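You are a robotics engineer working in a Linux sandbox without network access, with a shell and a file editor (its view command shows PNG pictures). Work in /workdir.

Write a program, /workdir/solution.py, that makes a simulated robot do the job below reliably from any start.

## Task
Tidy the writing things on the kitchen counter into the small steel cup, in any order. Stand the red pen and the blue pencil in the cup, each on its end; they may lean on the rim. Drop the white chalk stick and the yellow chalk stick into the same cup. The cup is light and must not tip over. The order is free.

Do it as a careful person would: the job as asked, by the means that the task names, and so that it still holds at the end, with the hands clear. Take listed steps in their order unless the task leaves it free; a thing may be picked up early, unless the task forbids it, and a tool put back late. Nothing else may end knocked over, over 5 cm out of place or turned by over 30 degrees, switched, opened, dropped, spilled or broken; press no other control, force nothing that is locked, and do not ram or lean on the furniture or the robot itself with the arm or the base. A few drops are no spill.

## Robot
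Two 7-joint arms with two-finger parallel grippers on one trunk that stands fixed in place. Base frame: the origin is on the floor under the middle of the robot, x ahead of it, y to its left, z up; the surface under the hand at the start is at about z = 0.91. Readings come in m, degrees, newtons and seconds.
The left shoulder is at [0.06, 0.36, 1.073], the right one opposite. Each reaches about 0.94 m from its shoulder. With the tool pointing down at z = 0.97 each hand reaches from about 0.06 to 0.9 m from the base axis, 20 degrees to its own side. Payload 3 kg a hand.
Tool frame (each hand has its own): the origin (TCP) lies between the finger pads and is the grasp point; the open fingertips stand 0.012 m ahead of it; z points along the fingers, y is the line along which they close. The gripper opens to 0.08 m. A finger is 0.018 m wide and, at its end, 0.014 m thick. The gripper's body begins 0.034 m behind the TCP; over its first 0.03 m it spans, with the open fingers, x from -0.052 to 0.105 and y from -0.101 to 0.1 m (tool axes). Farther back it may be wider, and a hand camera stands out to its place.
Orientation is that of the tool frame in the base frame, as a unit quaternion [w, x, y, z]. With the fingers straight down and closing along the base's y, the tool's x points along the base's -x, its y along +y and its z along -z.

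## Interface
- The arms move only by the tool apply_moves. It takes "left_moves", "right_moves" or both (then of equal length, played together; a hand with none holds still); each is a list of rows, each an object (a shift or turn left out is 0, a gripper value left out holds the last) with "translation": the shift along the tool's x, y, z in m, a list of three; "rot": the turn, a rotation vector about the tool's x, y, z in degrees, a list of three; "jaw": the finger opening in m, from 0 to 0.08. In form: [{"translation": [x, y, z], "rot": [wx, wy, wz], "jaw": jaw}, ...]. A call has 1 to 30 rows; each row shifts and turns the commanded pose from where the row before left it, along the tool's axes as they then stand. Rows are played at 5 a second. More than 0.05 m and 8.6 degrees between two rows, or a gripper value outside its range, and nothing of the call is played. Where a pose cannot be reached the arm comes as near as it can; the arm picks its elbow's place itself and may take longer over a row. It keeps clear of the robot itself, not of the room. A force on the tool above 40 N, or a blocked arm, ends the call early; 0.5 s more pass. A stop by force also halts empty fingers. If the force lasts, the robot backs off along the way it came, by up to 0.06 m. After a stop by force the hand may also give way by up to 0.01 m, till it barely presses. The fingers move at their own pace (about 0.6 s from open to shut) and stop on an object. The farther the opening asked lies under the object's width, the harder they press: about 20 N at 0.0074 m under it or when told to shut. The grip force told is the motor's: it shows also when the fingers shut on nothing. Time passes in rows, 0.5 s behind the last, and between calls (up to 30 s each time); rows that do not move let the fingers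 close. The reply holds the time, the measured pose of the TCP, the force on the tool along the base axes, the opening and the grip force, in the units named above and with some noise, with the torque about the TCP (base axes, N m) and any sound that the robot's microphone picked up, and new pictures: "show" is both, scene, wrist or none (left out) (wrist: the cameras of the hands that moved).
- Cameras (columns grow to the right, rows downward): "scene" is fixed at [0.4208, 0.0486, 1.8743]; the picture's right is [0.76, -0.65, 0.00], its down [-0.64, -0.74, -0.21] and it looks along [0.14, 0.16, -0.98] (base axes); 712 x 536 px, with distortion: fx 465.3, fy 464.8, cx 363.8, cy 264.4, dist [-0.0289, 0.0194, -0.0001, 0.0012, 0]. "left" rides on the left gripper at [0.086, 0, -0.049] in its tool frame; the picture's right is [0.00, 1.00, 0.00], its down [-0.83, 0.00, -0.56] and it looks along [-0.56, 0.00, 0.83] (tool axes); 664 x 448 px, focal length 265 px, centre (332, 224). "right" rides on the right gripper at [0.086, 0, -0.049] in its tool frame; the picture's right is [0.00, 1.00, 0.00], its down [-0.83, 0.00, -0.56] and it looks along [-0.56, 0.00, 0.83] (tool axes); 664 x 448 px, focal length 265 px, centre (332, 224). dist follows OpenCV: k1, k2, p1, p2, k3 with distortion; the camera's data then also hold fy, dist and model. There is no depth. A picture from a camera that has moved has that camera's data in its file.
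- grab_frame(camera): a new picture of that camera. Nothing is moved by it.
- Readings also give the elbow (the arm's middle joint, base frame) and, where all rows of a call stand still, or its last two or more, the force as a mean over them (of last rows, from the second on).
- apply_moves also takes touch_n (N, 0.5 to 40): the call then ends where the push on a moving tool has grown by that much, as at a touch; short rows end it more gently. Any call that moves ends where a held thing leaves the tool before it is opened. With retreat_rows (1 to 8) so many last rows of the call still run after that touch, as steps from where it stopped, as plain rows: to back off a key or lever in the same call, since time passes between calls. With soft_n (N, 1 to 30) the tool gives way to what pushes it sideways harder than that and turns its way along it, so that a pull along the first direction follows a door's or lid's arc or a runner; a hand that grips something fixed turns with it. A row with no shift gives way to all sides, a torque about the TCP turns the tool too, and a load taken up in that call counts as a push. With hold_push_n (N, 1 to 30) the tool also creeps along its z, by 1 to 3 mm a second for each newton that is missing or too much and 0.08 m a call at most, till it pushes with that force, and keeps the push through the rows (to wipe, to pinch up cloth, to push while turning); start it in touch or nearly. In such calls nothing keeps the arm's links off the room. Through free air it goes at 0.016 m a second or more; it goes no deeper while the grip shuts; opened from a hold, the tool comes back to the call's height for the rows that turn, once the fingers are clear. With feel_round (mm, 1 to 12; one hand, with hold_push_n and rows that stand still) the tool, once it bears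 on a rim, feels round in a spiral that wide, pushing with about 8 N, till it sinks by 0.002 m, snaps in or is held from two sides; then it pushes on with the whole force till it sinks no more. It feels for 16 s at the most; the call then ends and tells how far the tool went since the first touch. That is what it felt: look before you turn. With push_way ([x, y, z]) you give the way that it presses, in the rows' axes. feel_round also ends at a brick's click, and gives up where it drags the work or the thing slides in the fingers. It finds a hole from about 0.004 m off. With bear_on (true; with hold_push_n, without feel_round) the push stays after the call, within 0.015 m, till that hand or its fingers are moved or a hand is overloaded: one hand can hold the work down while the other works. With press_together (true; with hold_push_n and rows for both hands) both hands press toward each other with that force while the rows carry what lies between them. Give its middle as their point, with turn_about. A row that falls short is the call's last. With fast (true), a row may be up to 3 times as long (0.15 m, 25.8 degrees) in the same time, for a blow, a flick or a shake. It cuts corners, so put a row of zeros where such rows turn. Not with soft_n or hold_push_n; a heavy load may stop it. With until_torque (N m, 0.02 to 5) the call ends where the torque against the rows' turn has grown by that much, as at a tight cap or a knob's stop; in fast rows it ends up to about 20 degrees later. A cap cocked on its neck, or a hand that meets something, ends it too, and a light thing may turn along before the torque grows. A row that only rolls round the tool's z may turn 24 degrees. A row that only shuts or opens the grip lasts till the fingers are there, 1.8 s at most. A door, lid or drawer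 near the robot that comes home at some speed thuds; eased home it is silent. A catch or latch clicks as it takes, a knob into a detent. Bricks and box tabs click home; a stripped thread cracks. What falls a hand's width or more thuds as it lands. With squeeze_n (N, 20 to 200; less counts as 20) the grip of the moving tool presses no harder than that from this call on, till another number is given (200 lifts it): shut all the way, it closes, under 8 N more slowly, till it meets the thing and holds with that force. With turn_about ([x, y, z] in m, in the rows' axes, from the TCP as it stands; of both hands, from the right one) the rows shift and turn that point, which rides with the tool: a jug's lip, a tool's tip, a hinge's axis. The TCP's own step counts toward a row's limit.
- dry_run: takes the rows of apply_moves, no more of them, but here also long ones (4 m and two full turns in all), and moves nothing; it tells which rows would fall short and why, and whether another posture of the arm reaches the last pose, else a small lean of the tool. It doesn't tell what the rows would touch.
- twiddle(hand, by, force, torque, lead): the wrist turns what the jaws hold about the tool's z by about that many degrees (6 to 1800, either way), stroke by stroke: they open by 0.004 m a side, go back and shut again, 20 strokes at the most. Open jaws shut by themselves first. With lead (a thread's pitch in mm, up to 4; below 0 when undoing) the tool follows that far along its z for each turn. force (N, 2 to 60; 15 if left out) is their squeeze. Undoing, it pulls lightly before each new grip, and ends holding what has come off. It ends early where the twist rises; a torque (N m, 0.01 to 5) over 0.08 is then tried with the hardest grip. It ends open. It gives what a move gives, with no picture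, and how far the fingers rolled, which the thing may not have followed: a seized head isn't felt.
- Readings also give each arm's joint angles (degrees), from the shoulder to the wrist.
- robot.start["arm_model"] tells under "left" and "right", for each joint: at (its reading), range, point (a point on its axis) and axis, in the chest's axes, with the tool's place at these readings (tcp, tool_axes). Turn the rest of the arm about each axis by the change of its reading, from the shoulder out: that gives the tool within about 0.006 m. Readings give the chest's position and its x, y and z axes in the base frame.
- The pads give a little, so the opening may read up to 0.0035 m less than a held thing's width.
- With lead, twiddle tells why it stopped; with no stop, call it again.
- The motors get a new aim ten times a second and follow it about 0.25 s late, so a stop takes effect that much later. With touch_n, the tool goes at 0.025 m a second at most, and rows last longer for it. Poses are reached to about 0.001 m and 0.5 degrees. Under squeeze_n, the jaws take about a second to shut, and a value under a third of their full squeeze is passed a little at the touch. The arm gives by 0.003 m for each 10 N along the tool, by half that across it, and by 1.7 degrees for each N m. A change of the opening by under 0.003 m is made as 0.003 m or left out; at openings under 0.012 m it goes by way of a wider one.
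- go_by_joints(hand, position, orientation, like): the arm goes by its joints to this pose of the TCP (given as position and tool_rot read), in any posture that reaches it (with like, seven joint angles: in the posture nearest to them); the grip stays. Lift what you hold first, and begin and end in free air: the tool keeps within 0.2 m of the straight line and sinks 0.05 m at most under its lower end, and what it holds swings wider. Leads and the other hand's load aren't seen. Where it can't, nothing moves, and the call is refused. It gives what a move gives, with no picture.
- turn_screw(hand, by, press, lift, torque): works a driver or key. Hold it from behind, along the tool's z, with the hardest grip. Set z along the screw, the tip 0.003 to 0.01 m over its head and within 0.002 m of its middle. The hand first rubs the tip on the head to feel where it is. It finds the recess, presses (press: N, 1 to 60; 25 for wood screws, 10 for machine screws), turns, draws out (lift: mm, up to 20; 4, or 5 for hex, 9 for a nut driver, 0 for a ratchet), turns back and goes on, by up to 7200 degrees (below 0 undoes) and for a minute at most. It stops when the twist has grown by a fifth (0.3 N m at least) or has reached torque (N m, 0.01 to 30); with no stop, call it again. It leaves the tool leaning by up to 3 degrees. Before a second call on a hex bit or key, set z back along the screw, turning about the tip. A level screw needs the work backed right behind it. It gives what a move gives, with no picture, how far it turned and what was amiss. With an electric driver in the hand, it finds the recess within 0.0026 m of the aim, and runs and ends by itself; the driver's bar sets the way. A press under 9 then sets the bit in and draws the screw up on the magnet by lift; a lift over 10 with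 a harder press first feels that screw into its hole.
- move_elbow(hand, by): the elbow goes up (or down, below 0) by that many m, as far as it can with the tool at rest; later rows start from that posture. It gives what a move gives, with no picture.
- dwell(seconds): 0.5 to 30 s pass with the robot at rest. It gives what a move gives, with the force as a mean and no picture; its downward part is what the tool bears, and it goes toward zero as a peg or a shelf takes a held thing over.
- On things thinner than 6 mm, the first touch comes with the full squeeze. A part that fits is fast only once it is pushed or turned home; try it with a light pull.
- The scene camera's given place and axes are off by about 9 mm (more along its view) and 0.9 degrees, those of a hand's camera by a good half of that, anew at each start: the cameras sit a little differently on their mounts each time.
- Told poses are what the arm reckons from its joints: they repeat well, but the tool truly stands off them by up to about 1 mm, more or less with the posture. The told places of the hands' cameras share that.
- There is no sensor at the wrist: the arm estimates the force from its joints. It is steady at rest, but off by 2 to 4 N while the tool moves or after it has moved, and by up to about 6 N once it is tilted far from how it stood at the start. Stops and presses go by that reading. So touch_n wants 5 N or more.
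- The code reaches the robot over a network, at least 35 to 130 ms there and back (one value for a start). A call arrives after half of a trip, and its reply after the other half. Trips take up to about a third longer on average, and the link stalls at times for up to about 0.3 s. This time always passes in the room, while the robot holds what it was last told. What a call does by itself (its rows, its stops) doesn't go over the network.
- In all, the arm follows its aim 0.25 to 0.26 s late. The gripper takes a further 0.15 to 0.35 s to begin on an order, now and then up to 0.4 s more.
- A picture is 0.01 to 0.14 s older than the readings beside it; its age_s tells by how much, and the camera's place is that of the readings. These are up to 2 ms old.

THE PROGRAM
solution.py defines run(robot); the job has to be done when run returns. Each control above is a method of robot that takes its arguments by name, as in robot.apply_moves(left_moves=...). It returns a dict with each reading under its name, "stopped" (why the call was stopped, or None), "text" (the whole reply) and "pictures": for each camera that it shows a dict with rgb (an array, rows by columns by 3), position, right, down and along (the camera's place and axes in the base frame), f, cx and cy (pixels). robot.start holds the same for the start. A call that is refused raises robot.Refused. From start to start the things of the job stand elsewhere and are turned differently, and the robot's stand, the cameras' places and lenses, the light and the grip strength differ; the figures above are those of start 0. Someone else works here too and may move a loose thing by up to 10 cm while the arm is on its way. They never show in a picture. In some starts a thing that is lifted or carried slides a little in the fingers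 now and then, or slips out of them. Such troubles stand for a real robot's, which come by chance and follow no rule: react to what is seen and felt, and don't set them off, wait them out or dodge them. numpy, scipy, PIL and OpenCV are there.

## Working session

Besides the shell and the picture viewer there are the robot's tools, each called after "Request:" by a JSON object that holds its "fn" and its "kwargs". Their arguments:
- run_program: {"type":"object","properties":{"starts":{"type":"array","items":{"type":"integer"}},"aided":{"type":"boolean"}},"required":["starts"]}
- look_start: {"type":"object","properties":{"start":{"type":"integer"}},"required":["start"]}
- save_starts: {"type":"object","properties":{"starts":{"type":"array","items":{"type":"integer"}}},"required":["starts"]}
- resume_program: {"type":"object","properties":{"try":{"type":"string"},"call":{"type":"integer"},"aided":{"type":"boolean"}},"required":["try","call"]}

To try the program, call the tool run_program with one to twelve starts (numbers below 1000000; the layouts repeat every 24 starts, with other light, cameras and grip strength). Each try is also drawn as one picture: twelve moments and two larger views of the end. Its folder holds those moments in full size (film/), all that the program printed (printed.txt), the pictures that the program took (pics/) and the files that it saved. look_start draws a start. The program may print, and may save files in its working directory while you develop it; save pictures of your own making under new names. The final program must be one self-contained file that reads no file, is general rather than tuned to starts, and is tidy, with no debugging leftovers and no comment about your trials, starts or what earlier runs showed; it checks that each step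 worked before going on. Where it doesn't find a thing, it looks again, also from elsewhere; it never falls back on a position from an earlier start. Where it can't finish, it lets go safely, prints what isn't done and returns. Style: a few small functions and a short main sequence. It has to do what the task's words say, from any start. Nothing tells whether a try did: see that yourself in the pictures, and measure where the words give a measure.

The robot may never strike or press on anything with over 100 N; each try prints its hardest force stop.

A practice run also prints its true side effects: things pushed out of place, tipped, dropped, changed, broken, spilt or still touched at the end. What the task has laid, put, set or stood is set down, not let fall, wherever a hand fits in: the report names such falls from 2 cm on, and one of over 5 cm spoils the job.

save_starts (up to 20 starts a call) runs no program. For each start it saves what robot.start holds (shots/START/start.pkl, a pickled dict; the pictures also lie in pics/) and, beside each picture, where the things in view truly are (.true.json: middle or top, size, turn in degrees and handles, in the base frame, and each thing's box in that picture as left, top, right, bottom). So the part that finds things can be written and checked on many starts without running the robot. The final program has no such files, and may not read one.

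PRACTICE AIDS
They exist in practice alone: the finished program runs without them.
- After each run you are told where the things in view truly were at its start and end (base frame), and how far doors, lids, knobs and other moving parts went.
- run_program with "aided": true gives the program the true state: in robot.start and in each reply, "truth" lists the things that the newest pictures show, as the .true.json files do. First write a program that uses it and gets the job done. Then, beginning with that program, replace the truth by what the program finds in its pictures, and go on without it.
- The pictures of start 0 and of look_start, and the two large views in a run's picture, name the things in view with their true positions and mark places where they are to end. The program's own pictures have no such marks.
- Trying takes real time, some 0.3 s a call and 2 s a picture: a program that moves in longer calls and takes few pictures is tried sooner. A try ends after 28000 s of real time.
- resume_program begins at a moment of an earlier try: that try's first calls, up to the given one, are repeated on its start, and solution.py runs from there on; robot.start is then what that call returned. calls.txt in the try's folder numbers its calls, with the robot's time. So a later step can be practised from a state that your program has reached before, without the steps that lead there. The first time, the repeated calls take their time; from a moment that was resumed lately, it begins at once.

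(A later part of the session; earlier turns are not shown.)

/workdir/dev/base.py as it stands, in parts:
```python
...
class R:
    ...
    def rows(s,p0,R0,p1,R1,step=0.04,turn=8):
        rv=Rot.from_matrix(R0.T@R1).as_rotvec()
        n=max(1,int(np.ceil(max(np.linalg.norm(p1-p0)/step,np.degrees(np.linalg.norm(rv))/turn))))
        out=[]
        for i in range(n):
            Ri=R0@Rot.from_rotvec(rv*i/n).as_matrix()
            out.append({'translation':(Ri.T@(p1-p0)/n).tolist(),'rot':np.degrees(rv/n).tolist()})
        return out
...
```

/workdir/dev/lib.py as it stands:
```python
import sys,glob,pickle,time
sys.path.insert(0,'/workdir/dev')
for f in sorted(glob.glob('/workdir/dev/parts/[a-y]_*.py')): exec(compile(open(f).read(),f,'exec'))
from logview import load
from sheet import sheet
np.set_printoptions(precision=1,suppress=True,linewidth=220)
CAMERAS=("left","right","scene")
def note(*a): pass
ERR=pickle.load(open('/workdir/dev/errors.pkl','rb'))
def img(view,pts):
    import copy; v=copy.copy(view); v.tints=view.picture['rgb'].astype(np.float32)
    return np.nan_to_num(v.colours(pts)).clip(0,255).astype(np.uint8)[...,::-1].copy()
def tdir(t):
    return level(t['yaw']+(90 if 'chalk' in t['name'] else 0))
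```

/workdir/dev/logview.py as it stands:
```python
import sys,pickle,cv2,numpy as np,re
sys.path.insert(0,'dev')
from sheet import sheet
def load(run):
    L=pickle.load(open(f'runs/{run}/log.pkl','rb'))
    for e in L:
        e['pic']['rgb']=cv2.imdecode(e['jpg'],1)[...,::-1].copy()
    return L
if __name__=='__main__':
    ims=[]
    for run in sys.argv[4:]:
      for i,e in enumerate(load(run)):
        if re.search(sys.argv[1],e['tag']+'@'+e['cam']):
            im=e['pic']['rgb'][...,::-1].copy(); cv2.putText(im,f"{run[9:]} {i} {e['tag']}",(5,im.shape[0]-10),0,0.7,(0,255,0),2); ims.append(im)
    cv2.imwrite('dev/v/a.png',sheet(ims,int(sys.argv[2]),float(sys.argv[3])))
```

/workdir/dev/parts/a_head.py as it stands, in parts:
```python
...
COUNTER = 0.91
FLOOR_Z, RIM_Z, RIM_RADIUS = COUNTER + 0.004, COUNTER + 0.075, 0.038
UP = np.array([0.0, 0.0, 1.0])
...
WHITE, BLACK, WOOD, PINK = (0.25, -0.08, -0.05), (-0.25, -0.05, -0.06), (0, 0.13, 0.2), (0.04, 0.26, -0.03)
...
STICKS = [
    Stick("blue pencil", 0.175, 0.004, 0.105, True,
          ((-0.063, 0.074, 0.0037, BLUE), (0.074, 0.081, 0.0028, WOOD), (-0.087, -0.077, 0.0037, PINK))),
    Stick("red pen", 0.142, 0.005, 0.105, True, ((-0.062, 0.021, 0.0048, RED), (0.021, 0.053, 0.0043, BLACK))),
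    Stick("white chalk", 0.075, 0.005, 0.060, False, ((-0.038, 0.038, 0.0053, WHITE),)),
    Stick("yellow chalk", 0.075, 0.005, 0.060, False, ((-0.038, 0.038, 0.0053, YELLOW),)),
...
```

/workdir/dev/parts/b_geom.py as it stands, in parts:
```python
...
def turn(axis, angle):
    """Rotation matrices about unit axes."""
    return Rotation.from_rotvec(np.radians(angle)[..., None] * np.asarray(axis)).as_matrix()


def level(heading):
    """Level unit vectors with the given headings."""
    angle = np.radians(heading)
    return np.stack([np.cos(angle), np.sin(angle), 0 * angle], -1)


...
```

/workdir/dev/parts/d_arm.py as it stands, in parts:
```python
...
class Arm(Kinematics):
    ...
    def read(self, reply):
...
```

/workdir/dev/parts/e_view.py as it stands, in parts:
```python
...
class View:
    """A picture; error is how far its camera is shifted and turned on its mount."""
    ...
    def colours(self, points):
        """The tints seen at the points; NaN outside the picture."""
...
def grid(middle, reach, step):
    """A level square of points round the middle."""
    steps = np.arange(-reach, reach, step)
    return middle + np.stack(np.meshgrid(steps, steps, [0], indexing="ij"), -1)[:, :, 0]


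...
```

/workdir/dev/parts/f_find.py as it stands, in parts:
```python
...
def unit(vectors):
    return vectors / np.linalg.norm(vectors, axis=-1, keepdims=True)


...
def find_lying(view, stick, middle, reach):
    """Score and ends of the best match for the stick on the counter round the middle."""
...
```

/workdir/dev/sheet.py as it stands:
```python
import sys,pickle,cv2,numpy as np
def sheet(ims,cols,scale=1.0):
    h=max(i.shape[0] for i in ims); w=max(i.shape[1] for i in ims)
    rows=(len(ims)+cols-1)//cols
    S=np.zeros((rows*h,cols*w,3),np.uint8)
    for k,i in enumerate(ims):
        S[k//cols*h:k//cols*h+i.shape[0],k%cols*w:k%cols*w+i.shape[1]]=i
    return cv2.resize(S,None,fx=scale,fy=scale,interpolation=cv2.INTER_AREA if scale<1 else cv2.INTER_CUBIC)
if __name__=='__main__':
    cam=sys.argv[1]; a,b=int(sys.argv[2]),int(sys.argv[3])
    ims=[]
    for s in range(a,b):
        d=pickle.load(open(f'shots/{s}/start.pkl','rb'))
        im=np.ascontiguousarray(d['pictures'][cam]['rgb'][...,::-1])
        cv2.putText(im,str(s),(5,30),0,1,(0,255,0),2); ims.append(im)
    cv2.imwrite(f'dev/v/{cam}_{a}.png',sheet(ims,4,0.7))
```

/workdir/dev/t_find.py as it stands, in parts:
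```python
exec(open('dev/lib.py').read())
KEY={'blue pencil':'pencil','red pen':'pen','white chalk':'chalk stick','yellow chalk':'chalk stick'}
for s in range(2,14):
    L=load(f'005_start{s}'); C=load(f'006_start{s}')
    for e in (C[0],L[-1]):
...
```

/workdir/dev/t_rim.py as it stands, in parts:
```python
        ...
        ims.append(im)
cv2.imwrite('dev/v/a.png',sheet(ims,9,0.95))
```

```bash
cd /workdir; cat > dev/t_white.py <<'EOF'
exec(open('dev/lib.py').read())
st=STICKS[2]; rows=[]
def patch(v,en):
    a=unit(en[1]-en[0]); b=np.cross(UP,a); A,B=np.meshgrid(np.arange(-.07,.07,.0005),np.arange(-.018,.018,.0005))
    return img(v,en.mean(0)+A[...,None]*a+B[...,None]*b)
for s in range(2,14):
    L=load(f'005_start{s}'); C=load(f'006_start{s}')
    sp=[t['centre'] for e in C+L for t in e['truth'] if 'spoon' in t['name']]
    v=View(C[0]['pic'],ERR[s]['scene']); w=find_lying(v,st,np.array([0.7,0,0]),0.6)[1].mean(0)
    for e in C+[e for e in L if e['tag'].endswith('hover')]:
        v=View(e['pic'],ERR[s][e['cam']])
        for kind,p in [('chalk',w)]+[('spoon',np.array(x)) for x in sp[:1]]:
            if np.isnan(v.colours(np.array([p+[.04,.04,0],p-[.04,.04,0]]))).any(): continue
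            if kind=='chalk' and not any(np.linalg.norm(t['centre']-w)<.005 for t in e['truth'] if 'centre' in t): continue
            sc,en=find_lying(v,st,p,0.06)
            P=np.linspace(en[0],en[1],26)[1:-1]; l=v.colours(P)[:,0]
            rows.append((kind,sc,np.nanmean(abs(np.diff(l))),np.nanstd(l),e['cam'],np.linalg.norm(v.position-p),patch(v,en)))
ims=[]
for kind,sg in(('chalk',1),('spoon',-1)):
    R=sorted([r for r in rows if r[0]==kind],key=lambda r:sg*r[1]); print(kind,len(R),np.percentile([r[1] for r in R],[0,10,50,90,100]).round(2).tolist())
    for r in R[:24]:
        im=r[-1]; cv2.putText(im,f'{r[1]:.2f} d{r[2]:.3f} s{r[3]:.3f} {r[4][0]} {r[5]:.2f}',(2,12),0,0.45,(0,255,0),1); ims.append(im)
cv2.imwrite('dev/v/a.png',sheet(ims,6,1))
EOF
python3 dev/t_white.py
```

```text
chalk 66 [0.11, 0.6, 0.88, 0.96, 0.99]
spoon 55 [0.13, 0.28, 0.45, 0.59, 0.7]
```

View /workdir/dev/v/a.png

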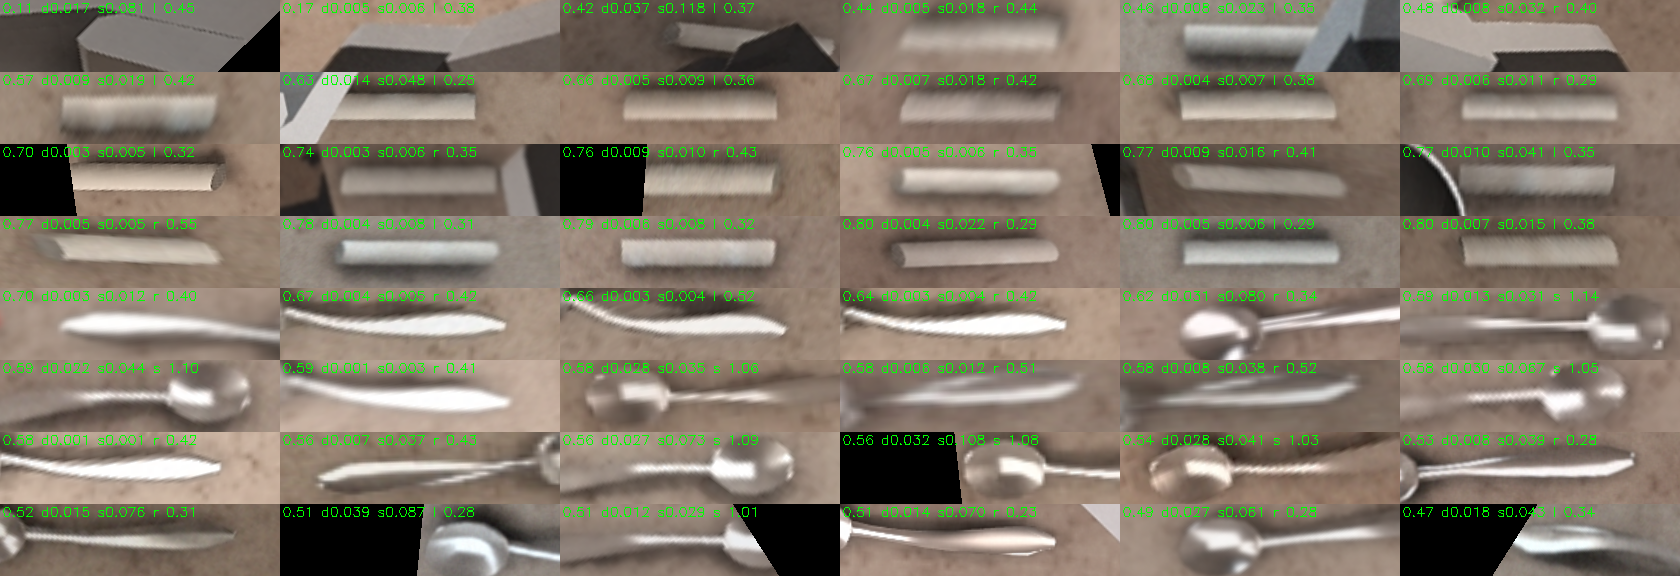

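```bash
cd /workdir; cat > dev/parts/f_find.py <<'EOF'


# ---------------------------------------------------------------- finding things

Match = namedtuple("Match", "score place")


def unit(vectors):
    return vectors / np.linalg.norm(vectors, axis=-1, keepdims=True)


def climb(score, guesses, spread):
    """The best parameters that a narrowing random search round the guesses finds."""
    random = np.random.default_rng(0)
    for scale in 0.78 ** np.arange(12):
        best = guesses[np.argsort(-score(guesses))[:10]]
        guesses = np.vstack([best, best.repeat(12, 0) + scale * random.normal(0, spread, (120, len(spread)))])
    scores = score(guesses)
    return Match(scores.max(), guesses[scores.argmax()])


def seen_mean(values, share):
    """Mean of the values in the picture; where less than that share is in it, the rest counts as 0."""
    return np.nansum(values, -1) / np.maximum(np.isfinite(values).sum(-1), share * values.shape[-1])


def likeness(contrast, tint):
    """About 1 where a contrast is that of the tint, 0 where there is none."""
    along, whole = (np.einsum("...k,...k", contrast, other) / (tint * tint).sum(-1) for other in (tint, contrast))
    aside = np.sqrt(np.abs(whole - along ** 2))
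    return np.maximum(1.2 * np.tanh(1.2 * along) - 0.5 * np.minimum(aside, np.abs(along)), -0.3)


def stick_score(view, stick, ends):
    """How well the picture shows the stick between each pair of ends: both its edges, and no further."""
    start, stop, radius, tint = stick.bands[0]
    stations = [(at, radius, *tint) for at in np.r_[start - np.array([2, 5, 9, 14]) / 1000, stop + np.array([2, 5, 9, 14]) / 1000]]
    stations += [(at, radius, *tint) for start, stop, radius, tint in stick.bands for at in np.arange(start + 0.001, stop, 0.003)]
    at, radius, *tints = np.float32(stations).T
    along = unit(ends[:, 1] - ends[:, 0])[:, None]
    points = ends.mean(1)[:, None] + at[:, None] * along
    sight = points - view.position
    blur = 0.0003 + 1.5 * np.linalg.norm(sight, axis=-1) / view.picture["f"]
    middle, across = view.colours(points), unit(np.cross(along, sight))
    like = np.inf
    for side in (across, -across):
        inner, outer, clear = (view.colours(points + side * offset[..., None])
                               for offset in (np.maximum(0, radius - blur), radius + blur, radius + blur + 0.002))
        like = np.minimum(like, likeness(np.array([inner - outer, middle - clear]), np.transpose(tints)))
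    overrun = seen_mean(np.maximum(like[1, :, :8], 0).reshape(-1, 2, 4), 1).max(1)
    return seen_mean(like[:, :, 8:].mean(0), 0.6) - 0.35 * overrun


def fit_stick(view, stick, pose, guesses, spread):
    """The best match for a stick whose parameters pose turns into ends and a penalty."""
    def score(values):
        ends, penalty = pose(values)
        return stick_score(view, stick, ends) - penalty

    score, best = climb(score, np.array(guesses, float), spread)
    return Match(score, pose(best[None])[0][0])


def find_lying(view, stick, middle, reach, cup):
    """The stick's ends, on the counter within reach of the middle."""
    def pose(values):
        centres = np.c_[values[:, :2], np.full(len(values), COUNTER + stick.radius)]
        ends = centres[:, None] + level(values[:, 2])[:, None] * [[-stick.length / 2], [stick.length / 2]]
        return ends, distance_to_axis(np.linspace(ends[:, 0], ends[:, 1], 12), cup).min(0) < RIM_RADIUS - 0.004

    start, stop, _, tint = stick.bands[0]
    points = grid(np.r_[middle[:2], COUNTER + stick.radius], reach, 0.002)
    tinted = np.nan_to_num(view.colours(points) @ np.float32(tint) / np.float32(np.dot(tint, tint)), nan=-9)
    ridges = np.minimum(cv2.morphologyEx(tinted, cv2.MORPH_TOPHAT, np.ones((9, 9))), 1)
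    guesses = []
    for heading in range(0, 180, 4):
        bar, (di, dj) = np.zeros((81, 81)), (level(heading)[:2] * (stop - start) / 0.004).round().astype(int)
        fit = cv2.filter2D(ridges, -1, cv2.line(bar, (40 - dj, 40 - di), (40 + dj, 40 + di), 1))
        peaks = np.flatnonzero(fit == cv2.dilate(fit, np.ones((15, 15))))
        for point, way in product(points.reshape(-1, 3)[peaks[np.argsort(-fit.flat[peaks])[:10]]], (heading, heading + 180)):
            guesses.append([*(point - level(way) * (start + stop) / 2)[:2], way])
    return fit_stick(view, stick, pose, guesses, [0.003, 0.003, 2])


def find_standing(view, stick, cup):
    """The stick's ends, with one of them on the cup's floor."""
    def pose(values):
        foot = cup + np.c_[values[:, :2], np.full(len(values), FLOOR_Z + 0.003)]
        rise = unit(np.c_[values[:, 2:4] - values[:, :2], np.full(len(values), RIM_Z - FLOOR_Z)])
        ends = np.stack([foot, foot + rise * stick.length], 1)
        highest = foot + rise * np.minimum(stick.length, (RIM_Z - FLOOR_Z) / rise[:, 2:])
        outside = np.maximum(0, distance_to_axis(np.array([foot, highest]), cup) - 0.034).sum(0)
        return np.where(values[:, 4, None, None] > 0, ends, ends[:, ::-1]), 50 * outside

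    radii = (0.032,) if stick.stands else (0.02, 0.045)
    guesses = [(*0.03 * level(low)[:2], *radius * level(low + turned)[:2], way) for low, turned, radius, way in
               product(range(0, 360, 8), range(90, 271, 9), radii, (1, -1) if stick.stands else (1,))]
    return fit_stick(view, stick, pose, guesses, [0.003, 0.003, 0.003, 0.003, 0])


def find_held(view, stick, ends, point, axes):
    """The ends of a stick gripped at the point, where it may have slid and swung since it lay between the ends given."""
    def pose(values):
        slide, swing, sway, aside, deeper = values.T
        turned = (ends - point + slide[:, None, None] * unit(ends[1] - ends[0])) @ np.swapaxes(
            turn(axes[:, 1], swing) @ turn(axes[:, 2], sway), 1, 2)
        moved = point + aside[:, None] * axes[:, 1] + deeper[:, None] * axes[:, 2]
        return turned + moved[:, None], np.abs(values) @ [2, 0.002, 0.004, 5, 10]

    guesses = list(product(np.arange(-0.032, 0.033, 0.004), range(-40, 41, 4), [0], (-0.001, 0, 0.001), [0]))
    return fit_stick(view, stick, pose, guesses, [0.002, 2, 1, 0.0005, 0.001])


def find_cup(view, middle, reach):
    """The cup's place, by its rim: a light ring round a darker inside."""
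    rings = np.multiply.outer([RIM_RADIUS - 0.0035, RIM_RADIUS, RIM_RADIUS + 0.0035], level(np.arange(0, 360, 5)))

    def score(places, stride=1):
        inner, rim, outer = (view.colours((places + UP * RIM_Z)[:, None] + ring[::stride])[..., 0] for ring in rings)
        return seen_mean(0.7 * np.tanh((rim - inner) / 0.08) + 0.3 * np.tanh((rim - outer) / 0.04), 0.5)

    rows = grid(middle * [1, 1, 0], reach, 0.002)
    scores = np.array([score(row, 4) for row in rows])
    return climb(score, rows.reshape(-1, 3)[np.argsort(-scores, None)[:300]], [0.002, 0.002, 0])


def distance_to_axis(points, cup):
    return np.linalg.norm((points - cup)[..., :2], axis=-1)
EOF
python3 - <<'EOF'
s=open('/workdir/dev/parts/e_view.py').read()
s=s.replace('''    """A level square of points round the middle."""
    steps = np.arange(-reach, reach, step)
    return middle + np.stack(np.meshgrid(steps, steps, [0], indexing="ij"), -1)[:, :, 0]''','''    """Level rows of points round the middle; reach is one distance, or one each for x and y."""
    steps = [np.arange(-half, half, step) for half in np.broadcast_to(reach, 2)]
    return middle + np.stack(np.meshgrid(*steps, [0], indexing="ij"), -1)[:, :, 0]''')
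open('/workdir/dev/parts/e_view.py','w').write(s)
EOF
cat >> dev/lib.py <<'EOF'
KEY={'blue pencil':'pencil','red pen':'pen','white chalk':'chalk stick','yellow chalk':'chalk stick'}
BY={s.name:s for s in STICKS}
def proj(v,P):
    x,y,z=((np.asarray(P)-v.position)@v.axes).T; p=v.picture; x,y=x/z,y/z; k=p.get('dist',[0]*5); r=x*x+y*y; g=1+r*(k[0]+r*k[1])
    return np.c_[p['cx']+p['f']*x*g,p['cy']+p.get('fy',p['f'])*y*g]
def draw(im,v,st,en,col=(0,255,0),k=1):
    a=unit(en[1]-en[0]); sd=unit(np.cross(a,en.mean(0)-v.position))*(st.radius+.002)
    cv2.polylines(im,[(k*(proj(v,[en[0]+sd,en[1]+sd,en[1]-sd,en[0]-sd])+.5)-.5).round().astype(np.int32)],True,col,1)
def nearest(truth,name,at):
    c=[t for t in truth if t['name']==name and 'centre' in t]
    return min(c,key=lambda t:np.linalg.norm(np.array(t['centre'])-at)) if c else None
EOF
cat > dev/t_stand.py <<'EOF'
exec(open('dev/lib.py').read())
ims=[]
for s in range(2,14):
    e=load(f'005_start{s}')[-1]; v=View(e['pic'],ERR[s]['scene']); t0=time.time()
    cup=find_cup(v,np.array([0.7,0,0]),(0.4,0.75)).place; out=[]
    im=cv2.resize(v.picture['rgb'][...,::-1],None,fx=3,fy=3,interpolation=cv2.INTER_CUBIC)
    for st,col in zip(STICKS,((255,255,0),(255,0,255),(0,255,0),(0,255,255))):
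        ly=find_lying(v,st,np.array([0.7,0,0]),(0.4,0.75),cup); m=find_standing(v,st,cup); t=nearest(e['truth'],KEY[st.name],m.place.mean(0))
        draw(im,v,st,m.place,col,3); out.append(f"{ly.score:.2f}/{m.score:.2f} {1000*(m.place.mean(0)-t['centre']) if t else ''}")
    print(s,' | '.join(out),f'{time.time()-t0:.1f}s')
    x,y=(3*proj(v,[cup+UP*RIM_Z+[.015,0,0]])[0]).astype(int); ims.append(cv2.getRectSubPix(im,(400,400),(int(x),int(y))))
cv2.imwrite('dev/v/a.png',sheet(ims,4,1))
EOF
python3 dev/t_stand.py
```

```text
2 0.08/0.67 [ 0.2 -1.   3.8] | 0.21/0.49 [11.1 -1.   4.8] | 0.42/0.68 [  6.5 -11.8   5.3] | 0.12/0.50 [1.2 8.8 3.5] 4.4s
3 0.18/0.55 [-1.4 -0.2  3.7] | 0.30/0.67 [-2.  -2.7  3.1] | 0.64/0.38 [ 5.3 -7.7  7.3] | 0.10/0.40 [-6.7  6.9  3. ] 4.3s
4 0.04/0.69 [-0.8  0.3  3. ] | 0.18/0.52 [-2.8  0.8 -3.7] | 0.53/0.74 [ 3.  -3.5 -9.3] | 0.16/0.28 [-0.3 -2.7  8. ] 4.3s
5 0.13/0.39 [0.3 0.4 4. ] | 0.24/0.61 [-2.4 -4.4  3.5] | 0.54/0.29 [-3.3  7.2 -3. ] | 0.05/0.59 [ 1.8  6.8 -4.2] 4.3s
6 0.09/0.68 [-2.1 -0.7  3.7] | 0.21/0.77 [-1.7  2.4  5.4] | 0.46/0.38 [-1.9 -4.5 -3.6] | 0.04/0.06 [ 0.8  2.7 -1.4] 4.5s
7 0.04/0.68 [-0.7 -0.   4.5] | 0.22/0.66 [-5.9 -0.7  5.1] | 0.43/0.30 [5.9 1.6 2.5] | 0.93/0.12 [33.   5.   6.9] 4.6s
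8 0.14/0.54 [ 1.5  0.5 10.4] | 0.18/0.66 [ 2.8 -1.5  9.1] | 0.58/0.56 [2.3 1.2 3.3] | 0.22/0.42 [ 0.4 -0.3 -0.1] 4.6s
9 0.93/0.24 [253.2 184.8  76.9] | 0.23/0.83 [-2.3 -2.   7.9] | 0.13/0.40 [-6.1 14.9  6.8] | 0.07/0.59 [ 1.9 -0.5 -1.2] 4.6s
10 0.08/0.60 [ 6.7  2.4 12.7] | 0.20/0.53 [14.4 -0.7  7.5] | 0.54/0.68 [-2.   5.3  5.1] | 0.07/0.55 [ 0.7 20.7  5.2] 4.6s
11 0.08/0.60 [ 2.  -0.7  6.9] | 0.35/0.78 [-4.4  0.7  3.4] | 0.65/0.48 [-1.1  5.4  3.1] | 0.25/0.10 [-6.8  5.6 -3.2] 4.6s
12 0.10/0.61 [0.2 0.6 8.5] | 0.23/0.52 [ 0.2 -4.2  3.4] | 0.53/0.33 [7.7 4.7 6.7] | 0.03/0.55 [-2.2 -1.3  2.6] 4.7s
13 0.06/0.46 [-0.7 -1.6  3.4] | 0.24/0.50 [ 2.5  3.  -1.8] | 0.31/0.57 [ 6.7 19.   2.2] | 0.08/0.38 [-10.5 -11.7   5.2] 4.5s
```

View /workdir/dev/v/a.png

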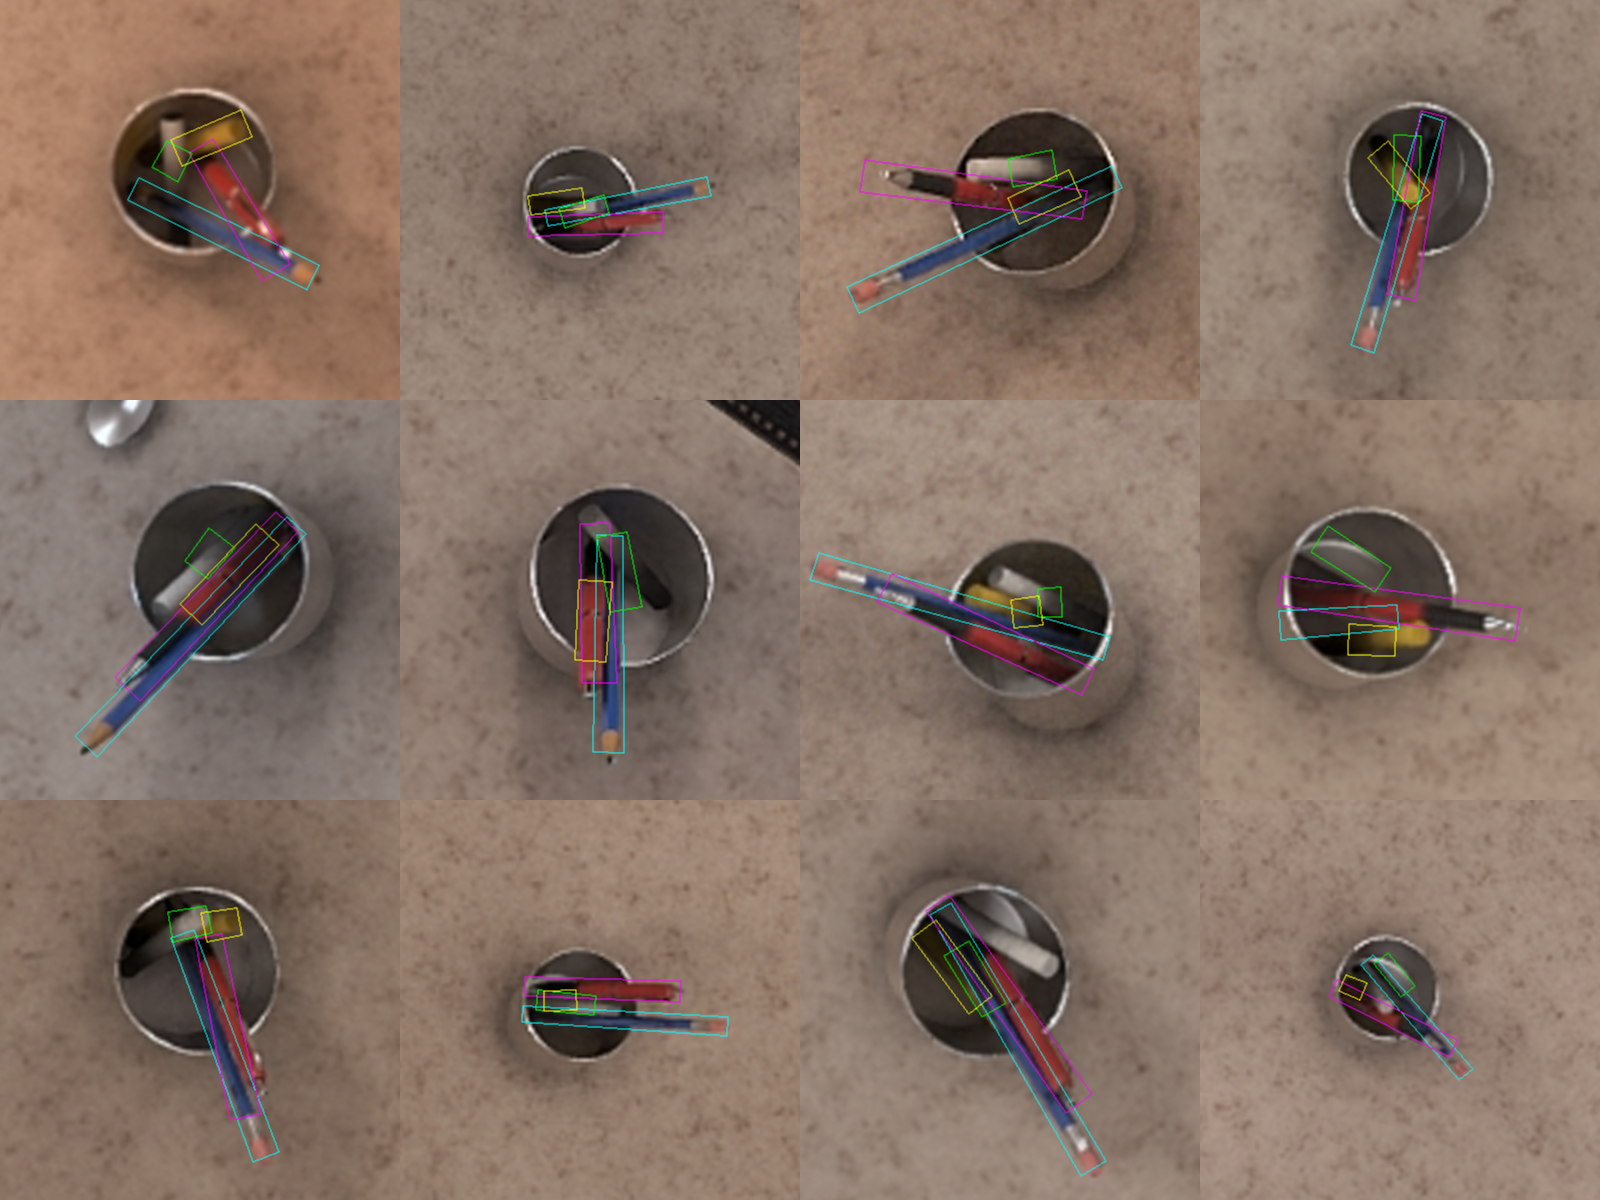

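```bash
cd /workdir; python3 - <<'EOF'
s=open('dev/parts/f_find.py').read()
s=s.replace('''    return seen_mean(like[:, :, 8:].mean(0), 0.6) - 0.35 * overrun
''','''    glitter = seen_mean(np.minimum(np.abs(np.diff(middle[:, 9:-1, 0])), 0.05), 0.6) * (tint == WHITE)
    return seen_mean(like[:, :, 8:].mean(0), 0.6) - 0.35 * overrun - 8 * glitter
''').replace('- 0.034).sum(0)','- 0.035).sum(0)')
open('dev/parts/f_find.py','w').write(s)
EOF
cat > dev/t_marg.py <<'EOF'
exec(open('dev/lib.py').read())
np.set_printoptions(precision=2)
T={s.name:[] for s in STICKS}; F={s.name:[] for s in STICKS}; CT=[];CF=[]
for s in range(40):
    d=pickle.load(open(f'shots/{s}/start.pkl','rb')); v=View(d['pictures']['scene'],np.zeros(6))
    import json; tr=json.load(open(f'shots/{s}/pics/000_scene.true.json'))['things']
    m=find_cup(v,np.array([0.7,0,0]),(0.4,0.75)); t=nearest(tr,'grounds cup',m.place)
    (CT if t and np.linalg.norm((t['centre']-m.place)[:2])<.04 else CF).append((round(m.score,2),s)); cup=m.place
    for st in STICKS:
        m=find_lying(v,st,np.array([0.7,0,0]),(0.4,0.75),cup); t=nearest(tr,KEY[st.name],m.place.mean(0))
        ok=t and np.linalg.norm(t['centre']-m.place.mean(0))<.04
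        if ok:
            T[st.name].append((round(m.score,2),s))
            v2=View(d['pictures']['scene'],np.zeros(6)); mask=np.zeros(v2.tints.shape[:2],np.uint8); p=proj(v,m.place).round().astype(int); cv2.line(mask,tuple(p[0]),tuple(p[1]),1,16); v2.tints[mask>0]=np.nan
            m=find_lying(v2,st,np.array([0.7,0,0]),(0.4,0.75),cup)
        F[st.name].append((round(m.score,2),s,m.place.mean(0)[:2].round(2).tolist()))
f=lambda L:' '.join(str(tuple(float(y) if not isinstance(y,(list,int)) else y for y in x)) for x in L)
for n in T: print(n,len(T[n]),'true low',f(sorted(T[n])[:8]),'\n   false high',f(sorted(F[n])[::-1][:5]))
print('cup',f(sorted(CT)[:6]),'false',f(CF))
EOF
cat > dev/t_held.py <<'EOF'
exec(open('dev/lib.py').read())
ims=[]
for s in range(2,14):
    L=load(f'005_start{s}')
    for e in L:
        if e['cam']=='scene': continue
        name,tag=e['tag'].split(':'); v=View(e['pic'],ERR[s][e['cam']]); pos,ax,w=e['pose']; st=BY[name]
        t=nearest(e['truth'],KEY[name],pos)
        if tag=='hover':
            cands=[x for x in STICKS if KEY[x.name]==KEY[name]]; cup=np.zeros(3)
            m,st=max([(find_lying(v,x,np.array(t['centre']),0.03+x.length/2,cup),x) for x in cands],key=lambda r:r[0].score-100*np.linalg.norm(r[0].place.mean(0)-t['centre'])); real=st; line=f'{s} {st.name[:6]} hover {m.score:.2f} {1000*np.linalg.norm(m.place.mean(0)-t["centre"]):.1f}'; last=m.place
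        elif tag=='down':
            m=find_lying(v,real,last.mean(0),0.03+st.length/2,cup); line+=f' down {m.score:.2f} {1000*np.linalg.norm(m.place.mean(0)-t["centre"]) if t else -1:.1f}'
            a=ax[:,0]*[1,1,0]; a=unit(a); sg=np.sign(a@(m.place[1]-m.place[0])); pt=pos+0.006*ax[:,2]; pt[2]=COUNTER+st.radius
            foot=pt+a*st.hold; en=np.array([foot-a*st.length,foot])[::int(sg)]; tool=((en-pos)@ax,(pt-pos)@ax)
        elif tag in('shut','lifted','entry','in') and w>0.003 and t:
            en=pos+tool[0]@ax.T; m=find_held(v,real,en,pos+ax@tool[1],ax); sc0=stick_score(v,real,en[None])[0]
            off=1000*(t['centre']-en.mean(0))@ax; er=1000*(m.place.mean(0)-t['centre'])@ax; ft=1000*(m.place-en)[1 if sg>0 else 0]@ax
            line+=f' |{tag} {m.score:.2f} moved {np.linalg.norm(off):.0f} err {np.linalg.norm(er):.0f} foot {np.linalg.norm(ft):.0f}'
            if tag in('entry',) and np.linalg.norm(er)>3:
                im=v.picture['rgb'][...,::-1].copy(); draw(im,v,real,m.place); im=im[:,230:430].copy(); cv2.putText(im,f'{s} {tag} {np.linalg.norm(er):.0f}',(2,440),0,.6,(0,255,0),2); ims.append(im)
        elif tag in('after','setback'): print(line)
cv2.imwrite('dev/v/a.png',sheet(ims,9,1))
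EOF
python3 dev/t_marg.py & python3 dev/t_held.py; wait
```

```text
2 blue p hover 0.89 0.8 down 0.81 0.7 |shut 0.74 moved 1 err 1 foot 1 |lifted 0.76 moved 1 err 1 foot 3 |entry 0.62 moved 2 err 2 foot 6 |in 0.30 moved 1 err 22 foot 35
2 red pe hover 0.91 2.3 down 0.85 40.2 |shut 0.75 moved 0 err 38 foot 38 |lifted 0.71 moved 0 err 38 foot 38 |entry 0.56 moved 1 err 39 foot 39 |in 0.50 moved 1 err 42 foot 41
2 yellow hover 0.98 1.7 down 0.96 1.9 |shut 0.82 moved 5 err 5 foot 4 |lifted 0.79 moved 4 err 2 foot 6 |entry 0.69 moved 4 err 2 foot 4 |in 0.50 moved 4 err 3 foot 3
2 white  hover 0.90 2.3 down 0.78 2.5 |shut 0.59 moved 0 err 21 foot 35
2 white  hover 0.93 1.2 down 0.80 1.3 |shut 0.60 moved 1 err 22 foot 36 |lifted 0.37 moved 7 err 17 foot 42 |entry -0.19 moved 7 err 8 foot 4 |in -0.26 moved 6 err 33 foot 32
3 blue p hover 0.92 0.7 down 0.84 0.4 |shut 0.76 moved 2 err 0 foot 2 |lifted 0.75 moved 2 err 3 foot 6 |entry 0.58 moved 2 err 2 foot 5 |in 0.45 moved 1 err 30 foot 30
3 red pe hover 0.84 0.9 down 0.73 0.7 |shut 0.73 moved 1 err 1 foot 1 |lifted 0.81 moved 0 err 2 foot 3 |entry 0.71 moved 1 err 2 foot 3 |in 0.47 moved 1 err 2 foot 2
3 yellow hover 0.94 0.8 down 0.89 1.4 |shut 0.87 moved 0 err 1 foot 1 |lifted 0.84 moved 1 err 1 foot 1 |entry 0.78 moved 1 err 1 foot 1 |in 0.78 moved 1 err 3 foot 8
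3 white  hover 0.95 0.6 down 0.89 0.6 |shut 0.57 moved 0 err 7 foot 12 |lifted 0.37 moved 1 err 17 foot 22 |entry -0.08 moved 1 err 12 foot 20 |in -0.10 moved 1 err 4 foot 4
4 blue p hover 0.92 0.3 down 0.84 1.2 |shut 0.77 moved 2 err 3 foot 6 |lifted 0.78 moved 2 err 2 foot 2 |entry 0.59 moved 2 err 4 foot 8 |in 0.33 moved 1 err 37 foot 36
4 red pe hover 0.91 1.2 down 0.73 2.3 |shut 0.86 moved 1 err 3 foot 5 |lifted 0.87 moved 1 err 3 foot 4
4 red pe hover 0.92 1.8 down 0.76 2.2 |shut 0.90 moved 1 err 3 foot 5 |lifted 0.88 moved 1 err 3 foot 5 |entry 0.75 moved 1 err 2 foot 5 |in 0.52 moved 1 err 1 foot 2
4 yellow hover 0.95 0.2 down 0.92 0.7 |shut 0.83 moved 3 err 2 foot 4 |lifted 0.82 moved 2 err 0 foot 3 |entry 0.70 moved 3 err 2 foot 6 |in 0.65 moved 2 err 4 foot 9
4 white  hover 0.90 0.8 down 0.82 1.4 |shut 0.56 moved 0 err 17 foot 19 |lifted 0.27 moved 1 err 18 foot 23 |entry 0.16 moved 1 err 13 foot 22 |in 0.21 moved 1 err 3 foot 8
5 blue p hover 0.92 0.8 down 0.87 1.5 |shut 0.79 moved 1 err 1 foot 2 |lifted 0.77 moved 1 err 1 foot 3 |entry 0.61 moved 1 err 1 foot 3 |in 0.38 moved 1 err 21 foot 21
5 red pe hover 0.89 1.5 down 0.89 1.2 |shut 0.86 moved 0 err 1 foot 1 |lifted 0.86 moved 0 err 3 foot 9 |entry 0.71 moved 0 err 1 foot 2 |in 0.49 moved 1 err 1 foot 0
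5 yellow hover 0.98 0.7 down 0.38 13.4
5 white  hover 0.92 1.0 down 0.82 0.7
5 yellow hover 0.95 0.5 down 0.95 0.4 |shut 0.88 moved 0 err 1 foot 1 |lifted 0.83 moved 1 err 1 foot 1 |entry 0.71 moved 1 err 1 foot 1 |in 0.69 moved 2 err 1 foot 3
6 blue p hover 0.91 1.1 down 0.85 0.7 |shut 0.75 moved 1 err 1 foot 1 |lifted 0.77 moved 1 err 1 foot 2 |entry 0.58 moved 2 err 2 foot 3 |in 0.40 moved 2 err 19 foot 17
6 red pe hover 0.81 1.6 down 0.69 1.9 |shut 0.74 moved 0 err 3 foot 4 |lifted 0.80 moved 1 err 3 foot 5
6 red pe hover 0.83 1.3 down 0.71 1.9 |shut 0.76 moved 1 err 4 foot 9 |lifted 0.81 moved 1 err 4 foot 5
6 red pe hover 0.82 1.4 down 0.69 1.9 |shut 0.74 moved 1 err 4 foot 7 |lifted 0.80 moved 1 err 3 foot 4 |entry 0.65 moved 1 err 1 foot 2 |in 0.47 moved 1 err 7 foot 22
6 yellow hover 0.94 0.2 down 0.92 0.3 |shut 0.89 moved 0 err 0 foot 1 |lifted 0.86 moved 1 err 1 foot 1 |entry 0.75 moved 1 err 1 foot 2 |in 0.72 moved 0 err 1 foot 1
6 white  hover 0.84 0.4 down 0.79 0.6 |shut 0.54 moved 0 err 23 foot 36 |lifted 0.34 moved 1 err 25 foot 39 |entry 0.11 moved 3 err 31 foot 48 |in 0.06 moved 3 err 40 foot 65
7 blue p hover 0.92 1.7 down 0.85 2.4 |shut 0.78 moved 2 err 3 foot 4 |lifted 0.75 moved 2 err 4 foot 5 |entry 0.63 moved 2 err 3 foot 5 |in 0.47 moved 3 err 21 foot 19
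7 red pe hover 0.89 0.5 down 0.82 0.6 |shut 0.85 moved 0 err 1 foot 4 |lifted 0.89 moved 0 err 1 foot 3 |entry 0.69 moved 1 err 3 foot 9 |in 0.30 moved 1 err 30 foot 41
7 yellow hover 0.98 0.9 down 0.84 4.2
7 white  hover 0.94 0.9 down 0.80 2.6 |shut 0.54 moved 0 err 18 foot 18 |lifted 0.43 moved 1 err 18 foot 18 |entry -0.03 moved 1 err 4 foot 7 |in -0.04 moved 1 err 3 foot 5
8 blue p hover 0.81 0.7 down 0.77 0.1 |shut 0.58 moved 3 err 4 foot 5 |lifted 0.67 moved 4 err 3 foot 3 |entry 0.66 moved 3 err 3 foot 4 |in 0.41 moved 3 err 11 foot 73
8 red pe hover 0.90 2.2 down 0.84 2.7 |shut 0.87 moved 1 err 4 foot 6 |lifted 0.86 moved 1 err 4 foot 5 |entry 0.65 moved 1 err 3 foot 3 |in 0.43 moved 1 err 3 foot 3
8 yellow hover 0.96 1.0 down 0.93 1.2 |shut 0.85 moved 0 err 2 foot 2 |lifted 0.84 moved 0 err 1 foot 2 |entry 0.76 moved 2 err 2 foot 2 |in 0.71 moved 2 err 2 foot 3
8 white  hover 0.95 0.2 down 0.87 0.5 |shut 0.62 moved 1 err 1 foot 2 |lifted 0.43 moved 1 err 2 foot 2 |entry -0.01 moved 1 err 2 foot 3 |in -0.04 moved 1 err 20 foot 40
9 blue p hover 0.89 0.9 down 0.75 2.4
9 red pe hover 0.92 0.4 down 0.90 0.8 |shut 0.90 moved 0 err 3 foot 5 |lifted 0.88 moved 1 err 2 foot 6 |entry 0.77 moved 1 err 2 foot 6 |in 0.58 moved 1 err 3 foot 7
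9 yellow hover 0.94 0.2 down 0.92 1.0 |shut 0.84 moved 1 err 1 foot 2 |lifted 0.84 moved 1 err 1 foot 1 |entry 0.75 moved 1 err 2 foot 2 |in 0.65 moved 1 err 3 foot 4
9 white  hover 0.86 1.2 down 0.84 1.7 |shut 0.61 moved 0 err 2 foot 4 |lifted 0.35 moved 1 err 3 foot 2 |entry -0.15 moved 0 err 5 foot 5 |in 0.01 moved 1 err 26 foot 25
10 blue p hover 0.90 1.6 down 0.84 0.7 |shut 0.77 moved 3 err 3 foot 7 |lifted 0.79 moved 3 err 1 foot 3 |entry 0.67 moved 3 err 1 foot 4 |in 0.40 moved 3 err 10 foot 52
10 red pe hover 0.92 1.8 down 0.80 40.1 |shut 0.68 moved 1 err 39 foot 39 |lifted 0.63 moved 1 err 38 foot 40 |entry 0.56 moved 2 err 39 foot 37 |in 0.49 moved 1 err 39 foot 38
10 yellow hover 0.98 0.7 down 0.94 0.5 |shut 0.89 moved 0 err 2 foot 3 |lifted 0.85 moved 1 err 1 foot 1 |entry 0.79 moved 1 err 3 foot 3 |in 0.75 moved 2 err 3 foot 4
10 white  hover 0.93 0.7 down 0.86 0.8 |shut 0.55 moved 1 err 21 foot 21 |lifted 0.27 moved 1 err 20 foot 26 |entry -0.06 moved 1 err 43 foot 64 |in -0.13 moved 0 err 34 foot 34
11 blue p hover 0.89 0.3 down 0.71 0.8 |shut 0.64 moved 3 err 4 foot 5 |lifted 0.63 moved 2 err 2 foot 1 |entry 0.58 moved 3 err 1 foot 2 |in 0.40 moved 2 err 30 foot 27
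11 red pe hover 0.87 0.9 down 0.87 1.3 |shut 0.86 moved 1 err 1 foot 1 |lifted 0.89 moved 1 err 3 foot 9 |entry 0.58 moved 1 err 6 foot 16 |in 0.40 moved 1 err 2 foot 4
11 yellow hover 0.96 0.6 down 0.93 0.6 |shut 0.91 moved 1 err 1 foot 1 |lifted 0.85 moved 1 err 1 foot 1 |entry 0.52 moved 1 err 2 foot 2 |in 0.57 moved 1 err 3 foot 3
11 white  hover 0.94 0.6 down 0.87 1.5 |shut 0.64 moved 1 err 1 foot 1 |lifted 0.39 moved 1 err 1 foot 3 |entry -0.09 moved 1 err 16 foot 16 |in -0.00 moved 2 err 27 foot 28
12 blue p hover 0.87 1.2 down 0.82 0.9 |shut 0.77 moved 2 err 2 foot 5 |lifted 0.81 moved 2 err 5 foot 11 |entry 0.60 moved 1 err 5 foot 11 |in 0.32 moved 2 err 33 foot 31
12 red pe hover 0.91 1.1 down 0.84 1.3 |shut 0.85 moved 0 err 1 foot 1 |lifted 0.89 moved 1 err 1 foot 1 |entry 0.63 moved 0 err 3 foot 3 |in 0.41 moved 0 err 4 foot 5
12 yellow hover 0.98 0.1 down 0.93 0.8 |shut 0.90 moved 1 err 1 foot 2 |lifted 0.88 moved 1 err 1 foot 2 |entry 0.72 moved 1 err 2 foot 2 |in 0.76 moved 1 err 4 foot 4
12 white  hover 0.91 0.3 down 0.84 1.2 |shut 0.57 moved 1 err 17 foot 17 |lifted 0.39 moved 1 err 15 foot 17 |entry -0.03 moved 1 err 1 foot 0 |in 0.07 moved 1 err 5 foot 7
13 blue p hover 0.93 1.0 down 0.85 1.6 |shut 0.83 moved 2 err 1 foot 4 |lifted 0.82 moved 2 err 2 foot 4
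13 blue p hover 0.91 1.3 down 0.73 0.9 |shut 0.71 moved 3 err 1 foot 4 |lifted 0.71 moved 2 err 11 foot 23
13 blue p hover 0.93 1.6 down 0.72 1.6 |shut 0.60 moved 2 err 2 foot 6 |lifted 0.70 moved 2 err 3 foot 6 |entry 0.63 moved 3 err 2 foot 5 |in 0.36 moved 3 err 36 foot 34
13 red pe hover 0.88 1.7 down 0.70 1.7 |shut 0.86 moved 1 err 3 foot 6 |lifted 0.88 moved 1 err 3 foot 5 |entry 0.63 moved 2 err 3 foot 3 |in 0.37 moved 2 err 5 foot 6
13 yellow hover 0.96 0.4 down 0.90 0.7 |shut 0.88 moved 0 err 2 foot 5 |lifted 0.88 moved 0 err 1 foot 1 |entry 0.66 moved 1 err 2 foot 3 |in 0.32 moved 2 err 3 foot 1
13 white  hover 0.93 1.1 down 0.86 0.9 |shut 0.66 moved 1 err 1 foot 2 |lifted 0.45 moved 1 err 1 foot 2 |entry -0.09 moved 2 err 16 foot 16 |in -0.03 moved 2 err 17 foot 16
blue pencil 38 true low (0.55, 8) (0.65, 33) (0.71, 26) (0.73, 17) (0.74, 21) (0.74, 37) (0.75, 32) (0.81, 11) 
   false high (0.88, 19, [0.65, -0.33]) (0.84, 16, [0.49, -0.52]) (0.11, 30, [0.66, 0.3]) (0.11, 26, [0.87, 0.34]) (0.11, 22, [0.63, 0.33])
red pen 40 true low (0.66, 8) (0.82, 10) (0.84, 13) (0.85, 2) (0.85, 11) (0.85, 21) (0.85, 29) (0.85, 39) 
   false high (0.31, 36, [0.88, -0.68]) (0.29, 17, [0.49, -0.68]) (0.27, 11, [0.31, 0.37]) (0.26, 15, [0.35, 0.34]) (0.25, 13, [0.35, 0.21])
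white chalk 39 true low (0.76, 27) (0.77, 30) (0.79, 13) (0.81, 4) (0.82, 6) (0.82, 21) (0.82, 25) (0.83, 8) 
   false high (0.75, 19, [0.43, -0.18]) (0.75, 8, [0.41, 0.12]) (0.74, 37, [0.36, -0.18]) (0.74, 36, [0.39, 0.23]) (0.74, 26, [0.37, 0.39])
yellow chalk 40 true low (0.67, 35) (0.71, 33) (0.83, 13) (0.83, 21) (0.85, 36) (0.86, 0) (0.87, 20) (0.87, 24) 
   false high (0.33, 1, [0.4, -0.28]) (0.32, 25, [0.4, -0.26]) (0.31, 29, [0.41, -0.24]) (0.29, 18, [0.38, -0.23]) (0.26, 33, [0.36, 0.33])
cup (0.49, 18) (0.5, 21) (0.52, 35) (0.53, 4) (0.54, 32) (0.57, 19) false (0.62, 16)
```

```bash
cd /workdir; ls dev/parts; cat > dev/t_wv.py <<'EOF'
exec(open('dev/lib.py').read())
A=[];B=[]
for s in range(2,14):
    for e in load(f'005_start{s}'):
        if e['cam']=='scene' or 'chalk' not in e['tag']: continue
        tag=e['tag'].split(':')[1]; v=View(e['pic'],np.zeros(6))
        if tag=='lifted': white=v.tints[230:280,320:345,2].mean()<0.4
        if tag in('lifted','entry') and white:
            (A if tag=='lifted' else B).append(e['pic']['rgb'][100:400,255:410,::-1])
cv2.imwrite('dev/v/a.png',sheet(A[:11]+B[:11],11,1.1))
EOF
python3 dev/t_wv.py
```

```text
a_head.py
b_geom.py
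c_plan.py
d_arm.py
e_view.py
f_find.py
```

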